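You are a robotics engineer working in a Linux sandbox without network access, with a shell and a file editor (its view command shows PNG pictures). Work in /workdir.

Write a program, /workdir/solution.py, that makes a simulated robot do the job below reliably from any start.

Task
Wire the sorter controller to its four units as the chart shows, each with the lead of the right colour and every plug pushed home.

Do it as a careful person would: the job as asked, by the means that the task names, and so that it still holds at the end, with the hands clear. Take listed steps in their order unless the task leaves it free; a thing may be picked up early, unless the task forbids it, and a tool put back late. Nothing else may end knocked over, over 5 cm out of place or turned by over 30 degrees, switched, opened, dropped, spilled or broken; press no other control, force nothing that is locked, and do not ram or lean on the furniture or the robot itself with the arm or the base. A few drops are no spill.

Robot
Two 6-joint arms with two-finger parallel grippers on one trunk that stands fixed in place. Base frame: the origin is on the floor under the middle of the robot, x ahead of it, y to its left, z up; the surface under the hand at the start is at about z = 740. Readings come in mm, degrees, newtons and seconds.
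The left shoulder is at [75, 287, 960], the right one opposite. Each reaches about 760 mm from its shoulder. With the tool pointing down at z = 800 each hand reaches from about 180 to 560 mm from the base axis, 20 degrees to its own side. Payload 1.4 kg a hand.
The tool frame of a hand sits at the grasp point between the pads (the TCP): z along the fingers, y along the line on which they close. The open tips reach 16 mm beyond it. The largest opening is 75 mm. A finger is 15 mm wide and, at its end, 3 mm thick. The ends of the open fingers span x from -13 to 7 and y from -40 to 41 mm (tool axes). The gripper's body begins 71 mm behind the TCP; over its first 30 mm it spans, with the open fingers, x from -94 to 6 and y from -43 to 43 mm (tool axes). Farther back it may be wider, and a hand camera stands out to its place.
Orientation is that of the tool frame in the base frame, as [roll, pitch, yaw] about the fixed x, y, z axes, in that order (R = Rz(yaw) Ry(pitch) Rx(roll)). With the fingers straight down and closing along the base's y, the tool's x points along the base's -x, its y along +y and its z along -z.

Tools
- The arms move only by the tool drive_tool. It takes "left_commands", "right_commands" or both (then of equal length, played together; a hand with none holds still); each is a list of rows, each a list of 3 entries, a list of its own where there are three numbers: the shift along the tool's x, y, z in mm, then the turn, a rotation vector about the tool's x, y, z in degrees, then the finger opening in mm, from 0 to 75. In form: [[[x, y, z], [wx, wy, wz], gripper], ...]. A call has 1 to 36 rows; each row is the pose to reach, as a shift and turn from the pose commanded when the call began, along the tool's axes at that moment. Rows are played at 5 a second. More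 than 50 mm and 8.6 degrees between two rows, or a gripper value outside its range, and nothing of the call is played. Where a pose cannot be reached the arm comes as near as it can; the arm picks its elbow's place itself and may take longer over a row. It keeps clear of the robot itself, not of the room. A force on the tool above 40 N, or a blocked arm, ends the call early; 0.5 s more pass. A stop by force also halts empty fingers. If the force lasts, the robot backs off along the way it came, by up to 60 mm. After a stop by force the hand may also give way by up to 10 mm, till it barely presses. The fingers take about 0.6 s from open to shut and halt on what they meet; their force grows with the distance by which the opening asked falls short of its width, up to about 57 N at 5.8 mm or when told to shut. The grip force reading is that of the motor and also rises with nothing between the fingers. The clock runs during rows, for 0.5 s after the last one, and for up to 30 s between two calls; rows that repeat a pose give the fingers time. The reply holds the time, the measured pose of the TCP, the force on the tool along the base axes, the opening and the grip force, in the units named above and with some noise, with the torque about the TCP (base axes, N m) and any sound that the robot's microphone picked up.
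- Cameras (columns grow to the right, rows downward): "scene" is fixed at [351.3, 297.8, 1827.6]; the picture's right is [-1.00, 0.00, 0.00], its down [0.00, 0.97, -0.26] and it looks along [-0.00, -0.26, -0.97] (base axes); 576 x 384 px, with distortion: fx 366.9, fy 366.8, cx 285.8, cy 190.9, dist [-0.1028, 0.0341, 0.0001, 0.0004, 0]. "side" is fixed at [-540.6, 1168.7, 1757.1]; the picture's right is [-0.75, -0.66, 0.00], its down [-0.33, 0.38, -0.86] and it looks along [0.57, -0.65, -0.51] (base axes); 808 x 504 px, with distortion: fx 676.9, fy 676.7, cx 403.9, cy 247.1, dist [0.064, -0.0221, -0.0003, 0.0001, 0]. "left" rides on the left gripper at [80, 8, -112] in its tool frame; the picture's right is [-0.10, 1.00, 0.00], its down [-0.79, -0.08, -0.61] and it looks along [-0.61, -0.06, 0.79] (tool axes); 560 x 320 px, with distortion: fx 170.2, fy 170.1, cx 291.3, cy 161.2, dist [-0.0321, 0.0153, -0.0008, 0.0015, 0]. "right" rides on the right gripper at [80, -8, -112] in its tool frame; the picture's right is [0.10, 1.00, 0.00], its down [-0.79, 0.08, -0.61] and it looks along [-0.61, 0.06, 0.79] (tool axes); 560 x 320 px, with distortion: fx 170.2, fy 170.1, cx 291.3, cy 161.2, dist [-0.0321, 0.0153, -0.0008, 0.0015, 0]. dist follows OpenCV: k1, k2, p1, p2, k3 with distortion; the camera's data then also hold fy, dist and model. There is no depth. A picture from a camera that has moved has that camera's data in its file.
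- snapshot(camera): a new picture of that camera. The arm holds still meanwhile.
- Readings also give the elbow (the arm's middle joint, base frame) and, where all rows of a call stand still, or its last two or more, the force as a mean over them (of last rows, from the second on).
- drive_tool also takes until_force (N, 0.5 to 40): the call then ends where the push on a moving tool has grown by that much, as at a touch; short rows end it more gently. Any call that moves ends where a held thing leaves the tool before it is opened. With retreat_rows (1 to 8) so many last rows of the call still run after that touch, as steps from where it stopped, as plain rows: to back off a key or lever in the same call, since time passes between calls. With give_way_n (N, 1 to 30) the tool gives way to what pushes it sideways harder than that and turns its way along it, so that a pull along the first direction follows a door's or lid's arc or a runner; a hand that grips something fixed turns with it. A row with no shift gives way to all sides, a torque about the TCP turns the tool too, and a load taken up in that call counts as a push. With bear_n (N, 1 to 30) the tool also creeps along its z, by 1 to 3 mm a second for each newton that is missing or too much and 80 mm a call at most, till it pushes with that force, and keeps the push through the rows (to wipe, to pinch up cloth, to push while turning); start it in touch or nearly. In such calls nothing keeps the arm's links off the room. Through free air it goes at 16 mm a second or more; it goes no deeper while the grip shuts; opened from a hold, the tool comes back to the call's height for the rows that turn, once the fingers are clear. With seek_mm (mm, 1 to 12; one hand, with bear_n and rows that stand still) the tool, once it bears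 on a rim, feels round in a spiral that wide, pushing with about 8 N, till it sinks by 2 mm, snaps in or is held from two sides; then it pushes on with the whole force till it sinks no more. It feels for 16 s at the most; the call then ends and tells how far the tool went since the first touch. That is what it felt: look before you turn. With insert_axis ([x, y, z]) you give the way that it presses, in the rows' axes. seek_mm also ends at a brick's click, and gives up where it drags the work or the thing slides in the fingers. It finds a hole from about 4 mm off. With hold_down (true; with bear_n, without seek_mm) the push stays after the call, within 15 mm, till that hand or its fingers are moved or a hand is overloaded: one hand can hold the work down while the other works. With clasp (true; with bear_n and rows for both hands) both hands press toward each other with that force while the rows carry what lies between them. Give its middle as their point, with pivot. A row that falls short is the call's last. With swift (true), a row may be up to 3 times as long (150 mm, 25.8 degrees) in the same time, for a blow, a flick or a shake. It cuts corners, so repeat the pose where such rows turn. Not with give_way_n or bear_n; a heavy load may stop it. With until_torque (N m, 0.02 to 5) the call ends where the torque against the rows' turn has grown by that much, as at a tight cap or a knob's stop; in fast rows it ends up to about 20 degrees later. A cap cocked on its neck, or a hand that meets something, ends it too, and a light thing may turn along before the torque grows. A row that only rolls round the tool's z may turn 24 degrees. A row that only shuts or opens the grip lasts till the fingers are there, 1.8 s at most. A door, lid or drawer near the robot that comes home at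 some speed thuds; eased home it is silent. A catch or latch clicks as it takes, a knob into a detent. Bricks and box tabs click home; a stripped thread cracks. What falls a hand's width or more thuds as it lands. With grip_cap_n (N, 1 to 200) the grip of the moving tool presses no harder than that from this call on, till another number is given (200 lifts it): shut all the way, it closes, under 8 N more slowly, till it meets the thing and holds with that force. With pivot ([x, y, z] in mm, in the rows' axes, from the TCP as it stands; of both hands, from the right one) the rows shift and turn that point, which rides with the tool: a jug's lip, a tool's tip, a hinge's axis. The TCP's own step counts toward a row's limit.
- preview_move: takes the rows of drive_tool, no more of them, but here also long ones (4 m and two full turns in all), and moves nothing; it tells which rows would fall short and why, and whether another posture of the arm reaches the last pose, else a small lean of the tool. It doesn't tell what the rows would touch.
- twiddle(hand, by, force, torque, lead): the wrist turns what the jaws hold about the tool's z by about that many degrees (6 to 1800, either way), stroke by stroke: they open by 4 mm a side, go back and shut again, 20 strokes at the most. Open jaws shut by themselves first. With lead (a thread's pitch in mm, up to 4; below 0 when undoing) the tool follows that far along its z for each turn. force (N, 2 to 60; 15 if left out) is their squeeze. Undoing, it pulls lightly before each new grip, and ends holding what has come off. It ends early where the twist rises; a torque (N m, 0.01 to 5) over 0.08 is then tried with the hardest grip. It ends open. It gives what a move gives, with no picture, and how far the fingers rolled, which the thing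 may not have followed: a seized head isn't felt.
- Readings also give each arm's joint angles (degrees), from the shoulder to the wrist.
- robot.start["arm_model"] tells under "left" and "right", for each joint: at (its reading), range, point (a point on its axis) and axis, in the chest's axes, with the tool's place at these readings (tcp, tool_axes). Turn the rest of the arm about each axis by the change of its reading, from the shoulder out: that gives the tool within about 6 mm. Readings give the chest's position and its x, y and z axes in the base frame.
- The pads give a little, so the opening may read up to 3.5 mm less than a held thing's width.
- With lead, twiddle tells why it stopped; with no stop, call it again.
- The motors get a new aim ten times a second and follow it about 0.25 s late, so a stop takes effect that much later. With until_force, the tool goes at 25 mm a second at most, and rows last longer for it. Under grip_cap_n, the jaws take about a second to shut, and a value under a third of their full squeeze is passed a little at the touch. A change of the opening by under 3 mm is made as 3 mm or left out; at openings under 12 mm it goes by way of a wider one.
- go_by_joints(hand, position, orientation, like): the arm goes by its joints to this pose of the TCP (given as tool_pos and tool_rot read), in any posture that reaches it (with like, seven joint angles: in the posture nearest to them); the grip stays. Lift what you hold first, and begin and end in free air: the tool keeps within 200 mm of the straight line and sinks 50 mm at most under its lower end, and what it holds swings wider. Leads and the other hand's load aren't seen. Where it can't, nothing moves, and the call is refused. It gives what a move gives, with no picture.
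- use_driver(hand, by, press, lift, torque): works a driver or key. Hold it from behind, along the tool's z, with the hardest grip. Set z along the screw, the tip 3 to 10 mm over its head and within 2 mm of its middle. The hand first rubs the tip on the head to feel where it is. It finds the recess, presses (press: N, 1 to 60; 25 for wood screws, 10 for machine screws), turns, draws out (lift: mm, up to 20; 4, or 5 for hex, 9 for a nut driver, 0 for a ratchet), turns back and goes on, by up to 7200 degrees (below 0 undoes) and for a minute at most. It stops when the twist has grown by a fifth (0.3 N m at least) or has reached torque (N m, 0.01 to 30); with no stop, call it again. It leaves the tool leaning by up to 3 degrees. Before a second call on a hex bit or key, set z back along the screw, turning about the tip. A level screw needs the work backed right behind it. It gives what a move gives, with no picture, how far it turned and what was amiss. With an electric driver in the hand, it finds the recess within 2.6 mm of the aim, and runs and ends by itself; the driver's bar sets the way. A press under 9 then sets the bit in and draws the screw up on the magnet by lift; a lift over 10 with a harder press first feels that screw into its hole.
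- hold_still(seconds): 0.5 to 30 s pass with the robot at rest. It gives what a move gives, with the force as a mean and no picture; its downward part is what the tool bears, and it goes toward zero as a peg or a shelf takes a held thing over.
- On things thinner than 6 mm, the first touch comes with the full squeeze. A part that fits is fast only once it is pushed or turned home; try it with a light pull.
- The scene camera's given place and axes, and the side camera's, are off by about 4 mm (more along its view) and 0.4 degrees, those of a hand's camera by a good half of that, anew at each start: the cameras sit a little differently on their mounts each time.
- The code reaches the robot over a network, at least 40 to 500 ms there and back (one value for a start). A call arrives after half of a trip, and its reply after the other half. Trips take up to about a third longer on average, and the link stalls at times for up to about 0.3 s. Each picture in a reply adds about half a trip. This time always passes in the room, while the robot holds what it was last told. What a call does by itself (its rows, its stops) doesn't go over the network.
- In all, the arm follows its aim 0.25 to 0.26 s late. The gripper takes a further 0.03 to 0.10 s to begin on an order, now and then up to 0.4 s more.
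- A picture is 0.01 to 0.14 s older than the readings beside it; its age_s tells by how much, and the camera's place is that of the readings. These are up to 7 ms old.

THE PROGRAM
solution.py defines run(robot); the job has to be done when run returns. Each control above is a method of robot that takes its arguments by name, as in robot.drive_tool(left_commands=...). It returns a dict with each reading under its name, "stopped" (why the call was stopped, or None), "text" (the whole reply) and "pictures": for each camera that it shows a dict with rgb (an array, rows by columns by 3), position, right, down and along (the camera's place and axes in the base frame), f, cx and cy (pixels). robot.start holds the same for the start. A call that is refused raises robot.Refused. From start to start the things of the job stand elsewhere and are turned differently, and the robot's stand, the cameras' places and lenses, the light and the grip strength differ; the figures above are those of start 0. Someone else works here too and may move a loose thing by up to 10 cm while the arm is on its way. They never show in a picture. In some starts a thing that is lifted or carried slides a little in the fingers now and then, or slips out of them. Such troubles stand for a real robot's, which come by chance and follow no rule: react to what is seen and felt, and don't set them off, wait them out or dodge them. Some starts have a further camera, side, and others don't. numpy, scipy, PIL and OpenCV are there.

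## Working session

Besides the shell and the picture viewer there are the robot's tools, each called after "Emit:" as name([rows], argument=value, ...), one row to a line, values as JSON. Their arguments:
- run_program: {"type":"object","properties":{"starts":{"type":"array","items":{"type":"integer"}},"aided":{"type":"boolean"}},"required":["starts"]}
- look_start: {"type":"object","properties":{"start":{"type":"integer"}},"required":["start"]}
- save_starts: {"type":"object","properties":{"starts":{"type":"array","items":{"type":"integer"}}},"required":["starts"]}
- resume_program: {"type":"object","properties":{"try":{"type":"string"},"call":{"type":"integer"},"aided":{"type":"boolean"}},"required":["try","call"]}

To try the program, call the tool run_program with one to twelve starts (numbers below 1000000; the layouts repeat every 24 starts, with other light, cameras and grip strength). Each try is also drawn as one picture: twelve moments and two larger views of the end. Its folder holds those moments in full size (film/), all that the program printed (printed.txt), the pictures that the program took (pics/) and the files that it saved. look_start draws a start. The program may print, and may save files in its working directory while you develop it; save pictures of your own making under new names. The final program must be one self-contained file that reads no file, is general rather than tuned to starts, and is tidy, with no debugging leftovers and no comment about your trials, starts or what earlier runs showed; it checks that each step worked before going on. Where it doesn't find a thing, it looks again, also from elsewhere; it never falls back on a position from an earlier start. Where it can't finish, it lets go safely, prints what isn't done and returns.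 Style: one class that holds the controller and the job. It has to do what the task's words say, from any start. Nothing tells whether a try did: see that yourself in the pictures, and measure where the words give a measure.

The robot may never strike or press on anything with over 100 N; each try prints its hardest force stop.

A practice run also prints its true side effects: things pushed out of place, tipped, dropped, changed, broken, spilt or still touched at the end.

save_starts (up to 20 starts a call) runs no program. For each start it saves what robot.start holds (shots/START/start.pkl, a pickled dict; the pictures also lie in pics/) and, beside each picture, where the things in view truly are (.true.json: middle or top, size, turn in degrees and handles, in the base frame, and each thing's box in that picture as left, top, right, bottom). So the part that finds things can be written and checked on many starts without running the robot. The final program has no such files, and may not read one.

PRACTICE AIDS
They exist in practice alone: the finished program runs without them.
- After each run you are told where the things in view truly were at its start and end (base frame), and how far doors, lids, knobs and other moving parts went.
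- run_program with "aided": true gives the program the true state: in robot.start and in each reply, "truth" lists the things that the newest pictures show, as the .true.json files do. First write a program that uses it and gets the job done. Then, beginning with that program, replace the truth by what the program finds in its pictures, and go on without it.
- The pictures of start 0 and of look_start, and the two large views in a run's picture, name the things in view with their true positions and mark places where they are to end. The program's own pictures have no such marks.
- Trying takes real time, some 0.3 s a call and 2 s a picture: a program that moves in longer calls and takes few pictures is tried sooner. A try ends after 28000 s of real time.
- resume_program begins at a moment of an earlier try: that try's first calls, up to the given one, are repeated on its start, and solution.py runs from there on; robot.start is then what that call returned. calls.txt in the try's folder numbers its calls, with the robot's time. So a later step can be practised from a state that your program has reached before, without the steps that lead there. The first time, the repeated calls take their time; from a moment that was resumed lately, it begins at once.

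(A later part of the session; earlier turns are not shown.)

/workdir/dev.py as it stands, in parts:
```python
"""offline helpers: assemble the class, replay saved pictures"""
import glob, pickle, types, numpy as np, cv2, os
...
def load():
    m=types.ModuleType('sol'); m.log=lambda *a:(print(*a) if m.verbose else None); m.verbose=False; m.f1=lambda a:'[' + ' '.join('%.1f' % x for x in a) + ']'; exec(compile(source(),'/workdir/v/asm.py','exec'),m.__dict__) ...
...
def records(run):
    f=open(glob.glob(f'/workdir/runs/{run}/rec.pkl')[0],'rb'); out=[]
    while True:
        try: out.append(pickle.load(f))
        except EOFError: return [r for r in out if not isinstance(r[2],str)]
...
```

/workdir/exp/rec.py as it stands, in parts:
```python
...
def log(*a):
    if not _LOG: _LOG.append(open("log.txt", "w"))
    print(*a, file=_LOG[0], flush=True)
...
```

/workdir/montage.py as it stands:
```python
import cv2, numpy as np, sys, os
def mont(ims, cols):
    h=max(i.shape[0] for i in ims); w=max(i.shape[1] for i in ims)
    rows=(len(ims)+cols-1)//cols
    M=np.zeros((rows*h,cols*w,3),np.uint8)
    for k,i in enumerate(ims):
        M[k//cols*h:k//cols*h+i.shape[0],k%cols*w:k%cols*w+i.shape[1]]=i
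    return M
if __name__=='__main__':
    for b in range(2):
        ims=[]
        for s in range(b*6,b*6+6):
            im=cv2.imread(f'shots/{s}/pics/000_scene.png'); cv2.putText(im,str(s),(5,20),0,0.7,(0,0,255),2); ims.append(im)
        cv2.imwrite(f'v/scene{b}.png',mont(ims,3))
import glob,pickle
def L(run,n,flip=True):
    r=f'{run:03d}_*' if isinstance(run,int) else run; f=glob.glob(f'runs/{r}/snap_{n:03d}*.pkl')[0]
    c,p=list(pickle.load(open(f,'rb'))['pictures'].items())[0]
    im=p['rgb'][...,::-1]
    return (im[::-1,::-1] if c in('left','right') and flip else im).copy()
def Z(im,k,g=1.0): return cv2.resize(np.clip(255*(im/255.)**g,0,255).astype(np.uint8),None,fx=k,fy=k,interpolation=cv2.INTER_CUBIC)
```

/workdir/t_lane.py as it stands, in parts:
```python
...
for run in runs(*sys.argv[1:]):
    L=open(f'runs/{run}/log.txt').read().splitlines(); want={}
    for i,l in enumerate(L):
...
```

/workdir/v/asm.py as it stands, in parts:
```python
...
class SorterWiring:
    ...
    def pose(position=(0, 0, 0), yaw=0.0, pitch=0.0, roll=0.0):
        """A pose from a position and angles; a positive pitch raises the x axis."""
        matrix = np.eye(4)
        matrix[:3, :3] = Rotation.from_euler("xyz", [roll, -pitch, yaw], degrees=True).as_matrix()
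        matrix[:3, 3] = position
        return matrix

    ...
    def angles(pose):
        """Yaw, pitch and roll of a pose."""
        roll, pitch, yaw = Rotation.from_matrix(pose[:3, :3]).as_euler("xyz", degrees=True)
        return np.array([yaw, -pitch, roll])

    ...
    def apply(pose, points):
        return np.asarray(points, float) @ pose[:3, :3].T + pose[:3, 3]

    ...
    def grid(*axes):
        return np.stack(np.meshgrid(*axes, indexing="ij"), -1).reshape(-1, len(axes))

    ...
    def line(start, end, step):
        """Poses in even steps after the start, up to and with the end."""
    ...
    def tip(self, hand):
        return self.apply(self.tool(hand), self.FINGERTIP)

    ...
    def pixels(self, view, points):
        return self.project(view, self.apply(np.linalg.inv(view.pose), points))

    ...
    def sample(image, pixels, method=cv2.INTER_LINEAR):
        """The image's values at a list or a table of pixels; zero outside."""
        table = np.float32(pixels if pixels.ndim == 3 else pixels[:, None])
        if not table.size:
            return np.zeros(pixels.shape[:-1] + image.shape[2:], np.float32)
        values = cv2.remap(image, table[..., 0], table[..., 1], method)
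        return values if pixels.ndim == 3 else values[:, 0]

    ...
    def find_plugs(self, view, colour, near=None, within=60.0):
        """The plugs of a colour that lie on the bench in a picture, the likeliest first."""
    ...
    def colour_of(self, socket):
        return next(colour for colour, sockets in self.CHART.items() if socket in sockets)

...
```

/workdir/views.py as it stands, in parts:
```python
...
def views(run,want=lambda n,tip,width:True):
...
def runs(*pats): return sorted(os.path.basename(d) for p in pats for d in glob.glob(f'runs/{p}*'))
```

```bash
cd /workdir && cat > t_hull.py <<'E'
"""other leads on the fingers' tracks, from two views"""
from views import *
import sys
OUT=[]
for run in runs(*sys.argv[2:]):
    L=open(f'runs/{run}/log.txt').read().splitlines(); picks=[]
    for i,l in enumerate(L):
        w=l.split()
        if len(w)>1 and w[1]=='pick':
            fs=[int(x.split()[0]) for x in L[i+1:i+4] if 'follow' in x]; g=[int(x.split()[0]) for x in L[i+1:i+10] if ' grip ' in x][:1]
            picks.append((int(w[0]),L[i-1].split()[-2],fs,g,eval(l[l.index('{'):l.index('}')+1]),float(w[-1])))
    need={n for p in picks for n in [p[0]]+p[2][:1]}; V={v.n:(J,v) for J,v in views(run,lambda n,t,w:n in need)}
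    for n,s,fs,g,d,X in picks:
        if n not in V or not fs: continue
        J,v=V[n]; c=J.colour_of(s); v1=V[fs[0]][1]; tip=S.apply(v1.tool,S.FINGERTIP)
        found=J.find_plugs(v,c,tip[:2]+(35,0),90)
        if not found: continue
        p=found[0]; level=S.pose((*p.pose[:2,3],0),S.angles(p.pose)[0])
        xs,zs=np.arange(-100,25,2.),np.arange(2,37,2.); ys=np.arange(-20,21,4.)
        pts=S.apply(level,S.grid(xs,ys,zs))
        occ=[J.sample(w.others[c]*w.unblocked,J.pixels(w,pts)).reshape(len(xs),len(ys),len(zs)) for w in (v,v1)]
        k=(g or fs)[-1]; R=records(run) if not OUT or OUT[-1]['run']!=run else R
        im=list(R[k][2]['pictures'].values())[0]['rgb'][::-1,::-1,::-1][115:215,220:340]
        OUT.append(dict(run=run,n=n,s=s,d=d,X=X,occ=np.float16(occ),im=im.copy(),pose=p.pose))
pickle.dump(OUT,open(sys.argv[1],'wb'))
E
(python3 t_hull.py v/hull_a.pkl 017_ & python3 t_hull.py v/hull_b.pkl 018_; wait) 2>&1 | tail
cat > t_hull2.py <<'E'
from dev import *
from montage import mont
D=pickle.load(open('v/hull_a.pkl','rb'))+pickle.load(open('v/hull_b.pkl','rb'))
xs,zs=np.arange(-100,25,2.),np.arange(2,37,2.); X,Z=np.meshgrid(xs,zs,indexing='ij'); ims=[]; cnt=0
for r in D:
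    occ=np.float32(r['occ']).min(0)>.5; T=occ[:,[1,9]].transpose(1,0,2)
    costs=[]
    for reach in (0,12,24,36,48):
        a=X+23+reach; u=a+.33*Z
        hit=(T&(u>-8)&(a<13)).any((1,2)); front=(T&(a>=13)&(X<15)).any((1,2)); back=(T&(u<=-8)&(u>-45)).any((1,2))
        thr=(front[0]!=front[1])&(back[0]!=back[1])&(front[0]==back[1])
        costs.append(hit.sum()+2*thr+reach/100)
    best=int(np.argmin(costs))*12
    if costs[0]>0:
        im=cv2.resize(np.uint8(255*(r['im']/255.)**.8),(200,166),interpolation=cv2.INTER_CUBIC)
        o=np.zeros((len(zs),len(xs),3),np.uint8)+40; o[...,2][T[1].T]=255; o[...,1][T[0].T]=255; o[...,0][occ[:,5].T]=255; o=cv2.resize(o[::-1],(200,58),interpolation=cv2.INTER_NEAREST)
        cv2.line(o,(int(77/126*200),0),(int(77/126*200),58),(255,255,255)); cv2.line(o,(int((77-best)/126*200),40),(int((77-best)/126*200),58),(0,200,255),2)
        im=np.vstack([im,o]); cv2.putText(im,f"{r['run'][1:3]}/{r['run'][9:]} {r['n']} {r['s']} {best} {min(costs):.0f}",(3,14),0,.45,(255,0,255),2); ims.append(im)
print(len(D),len(ims)); cv2.imwrite('v/a.png',mont(ims,8))
E
python3 t_hull2.py
```

```text
240 44
```

View /workdir/v/a.png

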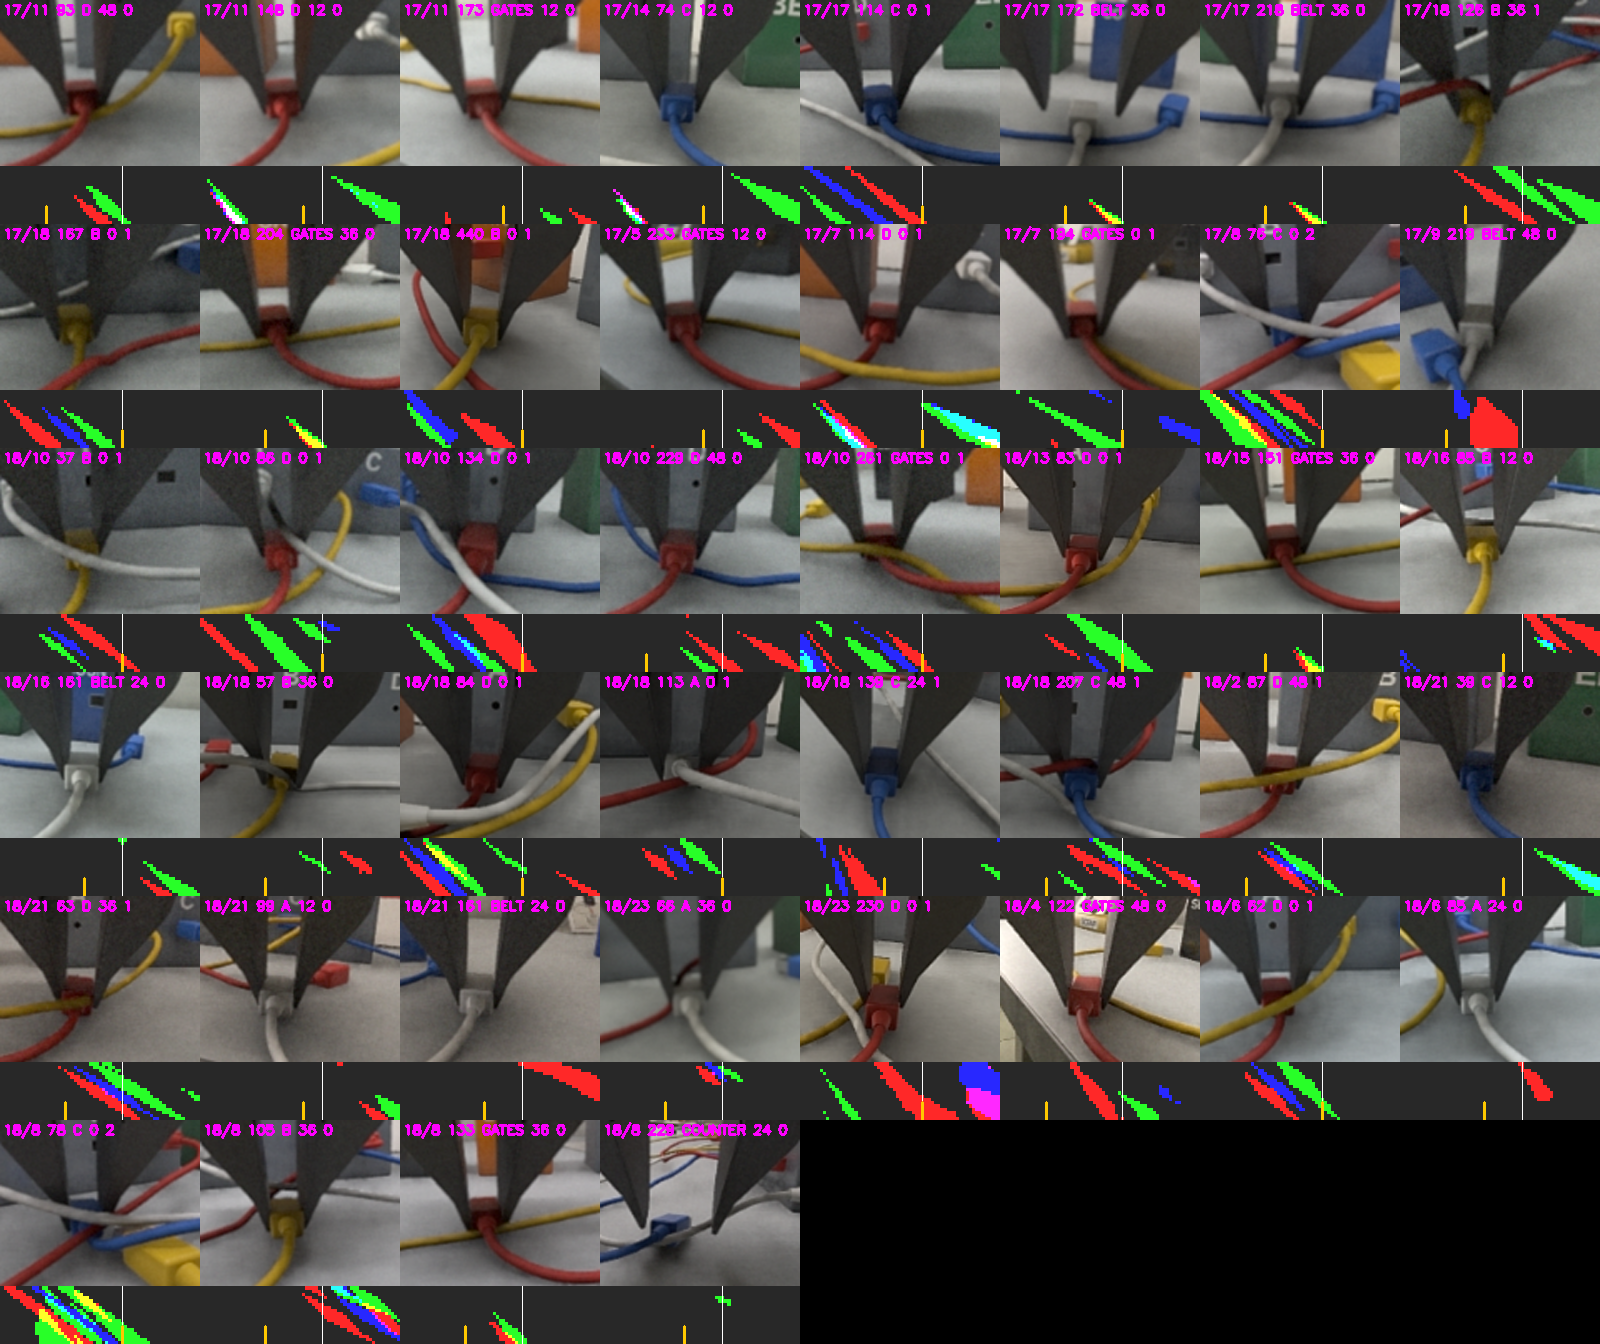

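```bash
cd /workdir && wc -l src/* && cat src/00_head* src/10_geo* src/20_arm* src/30_motion*
```

```text
   82 src/00_head.py
   58 src/10_geo.py
   87 src/20_arm.py
  119 src/30_motion.py
  266 src/40_view.py
  157 src/50_plugs.py
  200 src/60_plan.py
  139 src/70_find.py
  412 src/80_job.py
 1520 total
"""Wires the sorter controller to its four units as the wiring chart shows.

Units are millimetres and degrees; poses are 4 x 4 matrices. The world is the frame of
the row of boxes: its origin lies on the bench under the middle of the controller's
front, x points into the boxes, y to the left and z up. The arms' readings are several
degrees off, so every hand picture is matched to the row and corrects them.
"""
from collections import Counter
from types import SimpleNamespace

import cv2
import numpy as np
from scipy.linalg import expm
from scipy.spatial.transform import Rotation


class SorterWiring:
    """The controller of both arms and the wiring job."""

    HANDS = ("left", "right")
    CHART = {"white": ("A", "BELT"), "yellow": ("B", "SENSOR"),
             "blue": ("C", "COUNTER"), "red": ("D", "GATES")}
    BENCH_Z = 740.0

    # Boxes: middle along the row, width, depth, height, colour.
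    BOXES = ((290.0, 75.6, 57.6, 73.4, "black"), (185.0, 75.6, 57.6, 73.4, "orange"),
             (0.0, 215.8, 65.5, 77.4, "grey"), (-185.0, 75.6, 57.6, 73.4, "green"),
             (-290.0, 75.6, 57.6, 73.4, "blue"))
    SOCKETS = {"SENSOR": 290.0, "GATES": 185.0, "A": 75.0, "B": 25.0,
               "C": -25.0, "D": -75.0, "BELT": -185.0, "COUNTER": -290.0}
    SOCKET_Z = 37.8
    HUES = {"red": (2, 13), "orange": (24, 11), "yellow": (47, 14),
            "green": (140, 35), "blue": (220, 22)}

    # A plug's frame lies in the middle of its body's front, with x along its pin.
    BODY = np.array([28.0, 16.0, 14.0])
    PIN = {"white": 10.0, "red": 10.0, "yellow": 13.0, "blue": 13.0}
    ROUND = ("white", "red")

    # Corners of a finger in the tool frame, y counted from its pad.
    FINGER = np.array([(7, 0, 16), (7, 2.5, 16), (-6, 0, 15), (-6, 2.5, 15), (6, 7, -11),
                       (6, 24, -48), (6, 24, -66), (6, 0, -66), (-46, 0, -27),
                       (-46, 8, -27), (-80, 0, -66), (-80, 24, -66)], float)
    FINGERTIP = np.array([7.0, 0.0, 16.0])
    HAND_BLOCKS = (((-94, -43, -101), (6, 43, -71)), ((-60, -45, -200), (35, 45, -101)),
                   ((40, -32, -136), (102, 32, -90)))
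    TILT = 38.0
    GRIP = np.array([-23.0, 0.0, -6.5])  # of the fingertips, in a plug's frame
    APPROACH = ((25, 95), (18, 42), (6, 18))  # back and up from there
    # Tilts of the hand and slants of its approach; the later ones reach nearer to the robot.
    STANCES = ((38, 1), (38, 0), (31, 0), (22, 0), (12, 0), (3, 0), (-6, 0))
    STAND_OFF = (-42, 0, -7)  # of a plug before its socket
    CARRY_HEIGHT = 72.0
    FREE_HEIGHT = 112.0
    ROBOT_FRONT = (162.0, 905.0)  # x and top of the robot's own frame, in the base frame
    # The hand stays out of the bench behind the row and beyond its ends, where other things stand.
    KEEP_OUT = (((95, -350, 0), (400, 350, 400)), ((-20, 508, 0), (400, 900, 36)),
                ((-20, -900, 0), (400, -512, 50)), ((-200, -900, 0), (0, -580, 50)))
    SEARCH = [(x, y) for x in (-150, 20) for y in (-400, -260, -128, 0, 128, 260, 400)]
    HOME = 1.2  # a plug that stands out farther than this is pushed again
    MOST_FAILURES = 7
    MOST_STEPS = 45

    # How far each joint trails its command: with the way it turns, and regardless of it.
    FRICTION = np.array([0.22, 0.65, 0.45, 0.42, 0.38, 0.24])
    STIFFNESS = np.array([80.0, 80, 80, 10, 10, 10])  # N m for each radian
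    MOST_GIVE = 43.0  # if the hand is bent farther from its command, the arm counts as blocked
    DROOP = np.array([-0.08, -0.12, -0.05, 0.0, -0.05, -0.06])

    def __init__(self, robot):
        self.robot = robot
        self.reading = robot.start
        self.row = np.eye(4)
        self.arms = {hand: self.new_arm(hand) for hand in self.HANDS}
        self.loose = {colour: [] for colour in self.CHART}
        self.seated = {}  # how far the plug in each filled socket stands out
        self.latched = set()  # the sockets that were heard to snap
        self.waits_for = {}  # for whose sake a socket was emptied again
        self.failures, self.misses, self.shifts = Counter(), Counter(), Counter()
        self.rescues, self.pushes = Counter(), Counter()
        self.heard = set()

    # ------------------------------------------------------------------ geometry

    @staticmethod
    def pose(position=(0, 0, 0), yaw=0.0, pitch=0.0, roll=0.0):
        """A pose from a position and angles; a positive pitch raises the x axis."""
        matrix = np.eye(4)
        matrix[:3, :3] = Rotation.from_euler("xyz", [roll, -pitch, yaw], degrees=True).as_matrix()
        matrix[:3, 3] = position
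        return matrix

    @staticmethod
    def angles(pose):
        """Yaw, pitch and roll of a pose."""
        roll, pitch, yaw = Rotation.from_matrix(pose[:3, :3]).as_euler("xyz", degrees=True)
        return np.array([yaw, -pitch, roll])

    @staticmethod
    def apply(pose, points):
        return np.asarray(points, float) @ pose[:3, :3].T + pose[:3, 3]

    @staticmethod
    def screw(twist):
        """The motion of a twist: three turns in radians, then three shifts."""
        a, b, c, x, y, z = twist
        return expm(np.array([[0, -c, b, x], [c, 0, -a, y], [-b, a, 0, z], [0, 0, 0, 0]], float))

    @staticmethod
    def unit(vectors):
        return vectors / (np.linalg.norm(vectors, axis=-1, keepdims=True) + 1e-9)

    @staticmethod
    def grid(*axes):
        return np.stack(np.meshgrid(*axes, indexing="ij"), -1).reshape(-1, len(axes))

    def hand_pose(self, tip, yaw=0.0, tilt=None, roll=0.0):
        """The tool pose that has the fingertips at a point, leaning forward by the tilt."""
        level = self.pose(tip, yaw, 0, roll)
        lean = self.pose(pitch=self.TILT if tilt is None else tilt)
        return level @ lean @ np.diag([-1.0, 1, -1, 1]) @ self.pose(-self.FINGERTIP)

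    def row_solids(self):
        return [(np.array([0, y - width / 2, 0]), np.array([depth, y + width / 2, height]))
                for y, width, depth, height, _ in self.BOXES]

    def body_solid(self):
        return self.BODY * [-1, -0.5, -0.5], self.BODY * [0, 0.5, 0.5]

    @staticmethod
    def behind(solids, eye, points, inset=2.0):
        """Which points are hidden from the eye by any of the solids."""
        sight = eye - points + 1e-9
        hidden = np.zeros(len(points), bool)
        for low, high in solids:
            one, other = (low + inset - points) / sight, (high - inset - points) / sight
            enter, leave = np.minimum(one, other).max(1), np.maximum(one, other).min(1)
            hidden |= (enter < leave) & (leave > 0) & (enter < 1)
        return hidden

    # ------------------------------------------------------------------ arm model

    def new_arm(self, hand):
        """An arm's geometry and the estimate of how far its readings are off.

        The error's terms are six joint offsets, the sag of two joints, a shift of
        the arm's foot, and a turn and a shift that hold near the last picture only.
        """
        model = self.robot.start["arm_model"][hand]
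        chest = np.array(self.robot.start["chest position"], float)
        joints = [i for i, (low, high) in enumerate(model["range"]) if high > low]
        home = np.eye(4)
        home[:3, :3] = Rotation.from_matrix(np.array(model["tool_axes"]).T).as_matrix()
        home[:3, 3] = chest + model["tcp"]
        spread = np.r_[np.radians([1.0, 2, 2, 3, 3, 3, 1.5, 1]), 10, 10, 3, np.zeros(6)]
        return SimpleNamespace(
            joints=joints, home=home, at=np.array(model["at"])[joints],
            limits=np.array(model["range"])[joints], points=np.array(model["point"])[joints] + chest,
            axes=self.unit(np.array(model["axis"])[joints]), error=np.zeros(17),
            doubt=np.diag(spread ** 2), last_seen=np.zeros(3), parked=False, adrift=False,
            commanded=self.read_pose(hand), opening=min(75.0, self.reading[hand + "_width"]))

    def read_pose(self, hand):
        """The tool's pose in the base frame as the motors read it."""
        roll, pitch, yaw = self.reading[hand + "_tool_rot"]
        return self.pose(self.reading[hand + "_tool_pos"], yaw, -pitch, roll)

    def read_joints(self, hand):
        return np.array(self.reading[hand + "_joint angles"], float)[self.arms[hand].joints]

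    def chain(self, hand, joints):
        """Tool pose, joint axes and points on them, in the base frame."""
        arm = self.arms[hand]
        turns = Rotation.from_rotvec(arm.axes * (joints - arm.at)[:, None], degrees=True).as_matrix()
        moved, axes, points = np.eye(4), [], []
        for axis, point, turn in zip(arm.axes, arm.points, turns):
            axes.append(moved[:3, :3] @ axis)
            points.append(self.apply(moved, point))
            step = np.eye(4)
            step[:3, :3], step[:3, 3] = turn, point - turn @ point
            moved = moved @ step
        return moved @ arm.home, np.array(axes), np.array(points)

    def solve_joints(self, hand, target, joints=(0.0, 30, 110, 0, 90, 0)):
        """Joint angles for a base-frame tool pose, and by how much they miss it."""
        limits = self.arms[hand].limits
        joints = np.array(joints)
        for _ in range(25):
            tool, axes, points = self.chain(hand, joints)
            turn = Rotation.from_matrix(target[:3, :3] @ tool[:3, :3].T).as_rotvec()
            miss = np.r_[200 * turn, target[:3, 3] - tool[:3, 3]]
            if np.linalg.norm(miss) < 0.02:
                break
            slope = np.c_[200 * axes, np.cross(axes, tool[:3, 3] - points)].T
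            step = np.degrees(np.linalg.solve(slope.T @ slope + 50 * np.eye(6), slope.T @ miss))
            step /= max(1.0, np.abs(step).max() / 25)
            joints = np.clip(joints + step, limits[:, 0], limits[:, 1])
        return joints, np.linalg.norm(miss)

    def error_terms(self, hand, joints):
        """The world twist that each term of the arm's error causes."""
        tool, axes, points = self.chain(hand, joints)
        to_world = np.linalg.inv(self.row)
        axes, points = axes @ to_world[:3, :3].T, self.apply(to_world, points)
        tcp = self.apply(to_world, tool[:3, 3])
        offsets = np.c_[axes, np.cross(points, axes)]
        load = np.sum(np.cross(points[4] - points, [0, 0, -1]) * axes, 1) / 400
        shifts = np.c_[np.zeros((3, 3)), np.eye(3)]
        turns = np.c_[np.eye(3), np.cross(tcp, np.eye(3))]
        return np.vstack([offsets, (offsets * load[:, None])[1:3], shifts, turns, shifts]).T

    def correction(self, hand, joints):
        """What turns a base-frame pose as read into the true pose in the world."""
        twist = self.error_terms(hand, joints) @ self.arms[hand].error
        return self.screw(twist) @ np.linalg.inv(self.row)

    def tool(self, hand):
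        """The true pose of the tool."""
        return self.correction(hand, self.read_joints(hand)) @ self.read_pose(hand)

    def as_read(self, hand, target):
        """The pose that the motors read when the tool truly has the target pose."""
        aim = self.row @ target
        for _ in range(2):
            aim = np.linalg.inv(self.correction(hand, self.solve_joints(hand, aim)[0])) @ target
        return aim

    # ------------------------------------------------------------------ motion

    @staticmethod
    def line(start, end, step):
        """Poses in even steps after the start, up to and with the end."""
        shift = end[:3, 3] - start[:3, 3]
        turn = Rotation.from_matrix(start[:3, :3].T @ end[:3, :3]).as_rotvec(degrees=True)
        count = int(max(1, np.ceil(np.linalg.norm(shift) / step),
                        np.ceil(np.linalg.norm(turn) / min(8.0, step / 6 + 1.5))))
        poses = np.tile(start, (count, 1, 1))
        shares = np.arange(1, count + 1)[:, None] / count
        poses[:, :3, :3] = start[:3, :3] @ Rotation.from_rotvec(shares * turn, degrees=True).as_matrix()
        poses[:, :3, 3] += shares * shift
        return list(poses)

    def play(self, hand, poses, **options):
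        """Drives through base-frame poses; tells whether nothing stopped the arm."""
        arm = self.arms[hand]
        for first in range(0, len(poses), 36):
            part = poses[first:first + 36]
            steps = [np.linalg.inv(arm.commanded) @ pose for pose in part]
            rows = [[step[:3, 3].tolist(), Rotation.from_matrix(step[:3, :3]).as_rotvec(degrees=True).tolist(),
                     float(arm.opening)] for step in steps]
            self.reading = self.robot.drive_tool(**{hand + "_commands": rows}, **options)
            self.heard |= {sound for sound in ("snap", "pop") if sound in str(self.reading.get("heard"))}
            arm.commanded, arm.parked = part[-1], False
            if self.reading.get("heard"): log(self.robot.n, "   heard", self.reading["heard"])  # dbg
            if self.reading["stopped"] or "out of reach" in self.reading["text"]:
                log(self.robot.n, "   STOP", self.reading["stopped"] or "out of reach")  # dbg
                arm.commanded, arm.adrift = self.read_pose(hand), True
                return False
        return True

    def resync(self, hand):
        """After a stop the commanded pose is known only roughly; this sets it anew, in free air."""
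        arm, pose = self.arms[hand], self.read_pose(hand)
        try:
            self.reading = self.robot.go_by_joints(
                hand=hand, position=list(self.reading[hand + "_tool_pos"]),
                orientation=list(self.reading[hand + "_tool_rot"]), like=list(self.reading[hand + "_joint angles"]))
        except self.robot.Refused:
            pass
        arm.commanded, arm.adrift = pose, False

    def follow(self, hand, path, forces=None, point=(0, 0, 0), **options):
        """Drives along base-frame poses, pushing at a point of the tool with a force for each.

        The joints are soft and have friction, so each is commanded ahead by what it
        trails and by what it gives under the force.
        """
        arm = self.arms[hand]
        joints = self.solve_joints(hand, self.read_pose(hand), self.read_joints(hand))[0]
        slack = self.solve_joints(hand, arm.commanded, joints)[0] - joints - self.DROOP
        slack = np.clip(slack, -1.3 * self.FRICTION, 1.3 * self.FRICTION)
        commands = [arm.commanded]
        for pose, force in zip(path, np.zeros((len(path), 3)) if forces is None else forces):
            before, joints = joints, self.solve_joints(hand, pose, joints)[0]
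            way = np.sign(joints - before)
            wanted = way * np.maximum(way * slack, 0.8 * self.FRICTION)
            slack += (wanted - slack) * np.clip(np.abs(joints - before) / 0.1, 0, 1)
            tool, axes, points = self.chain(hand, joints)
            give = np.degrees(np.cross(axes, self.apply(tool, point) - points) @ force / 1000 / self.STIFFNESS)
            give /= max(1.0, np.linalg.norm(give @ axes) / self.MOST_GIVE)
            command = self.chain(hand, joints + slack + self.DROOP + give)[0] @ np.linalg.inv(tool) @ pose
            commands += self.line(commands[-1], command, 48.0)
        return self.play(hand, commands[1:], **options)

    def move(self, hand, *targets, step=25.0, **options):
        """Takes the tool through world poses along straight lines."""
        path = [self.read_pose(hand)]
        for target in targets:
            path += self.line(path[-1], self.as_read(hand, target), step)
        return self.follow(hand, path[1:] + path[-1:], **options)

    def press(self, hand, poses, pushes, point):
        """Goes through world poses near by, pushing toward the boxes with so many newtons in each."""
        to_base = np.linalg.inv(self.correction(hand, self.read_joints(hand)))
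        return self.follow(hand, to_base @ np.array(poses), np.outer(pushes, to_base[:3, 0]), point)

    def set_fingers(self, hand, opening, **options):
        self.arms[hand].opening = opening
        if not self.play(hand, [self.arms[hand].commanded] * 3, **options):
            self.play(hand, [self.arms[hand].commanded] * 3, **options)

    def tip(self, hand):
        return self.apply(self.tool(hand), self.FINGERTIP)

    def way_up(self, hand):
        """The poses, if any, that take a low hand back from the boxes and up to where it is free."""
        x, _, z = self.tip(hand)
        if z > self.FREE_HEIGHT - 15:
            return []
        poses = [self.pose((np.clip(-50 - x, -20, 0) - back, 0, self.FREE_HEIGHT - z)) @ self.tool(hand)
                 for back in range(0, 81, 20)]
        return [max(poses, key=lambda pose: min(self.ease(hand, pose), -6))]

    def park(self, hand):
        """Takes a hand to its own side, high and clear of the work."""
        arm, place = self.arms[hand], (340, 470 if hand == "left" else -470, self.BENCH_Z + 210)
        for _ in range(3):
            if not arm.parked:
                arm.parked = self.rise_and_move(hand, np.linalg.inv(self.row) @ self.hand_pose(place, 0, 20))

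    def rise_and_move(self, hand, target):
        """Takes the empty hand up and then to a pose in free air; tells whether it got there."""
        if self.arms[hand].adrift:
            if self.way_up(hand):
                self.move(hand, *self.way_up(hand))
            self.resync(hand)
        return self.move(hand, *self.way_up(hand), target, step=40)

    def travel(self, hand, target, opening):
        """Takes the empty hand to a pose in free air, with the other one out of the way."""
        self.park(self.HANDS[1 - self.HANDS.index(hand)])
        if self.way_up(hand):
            self.move(hand, *self.way_up(hand))
        self.arms[hand].opening = opening
        return self.rise_and_move(hand, target)
```

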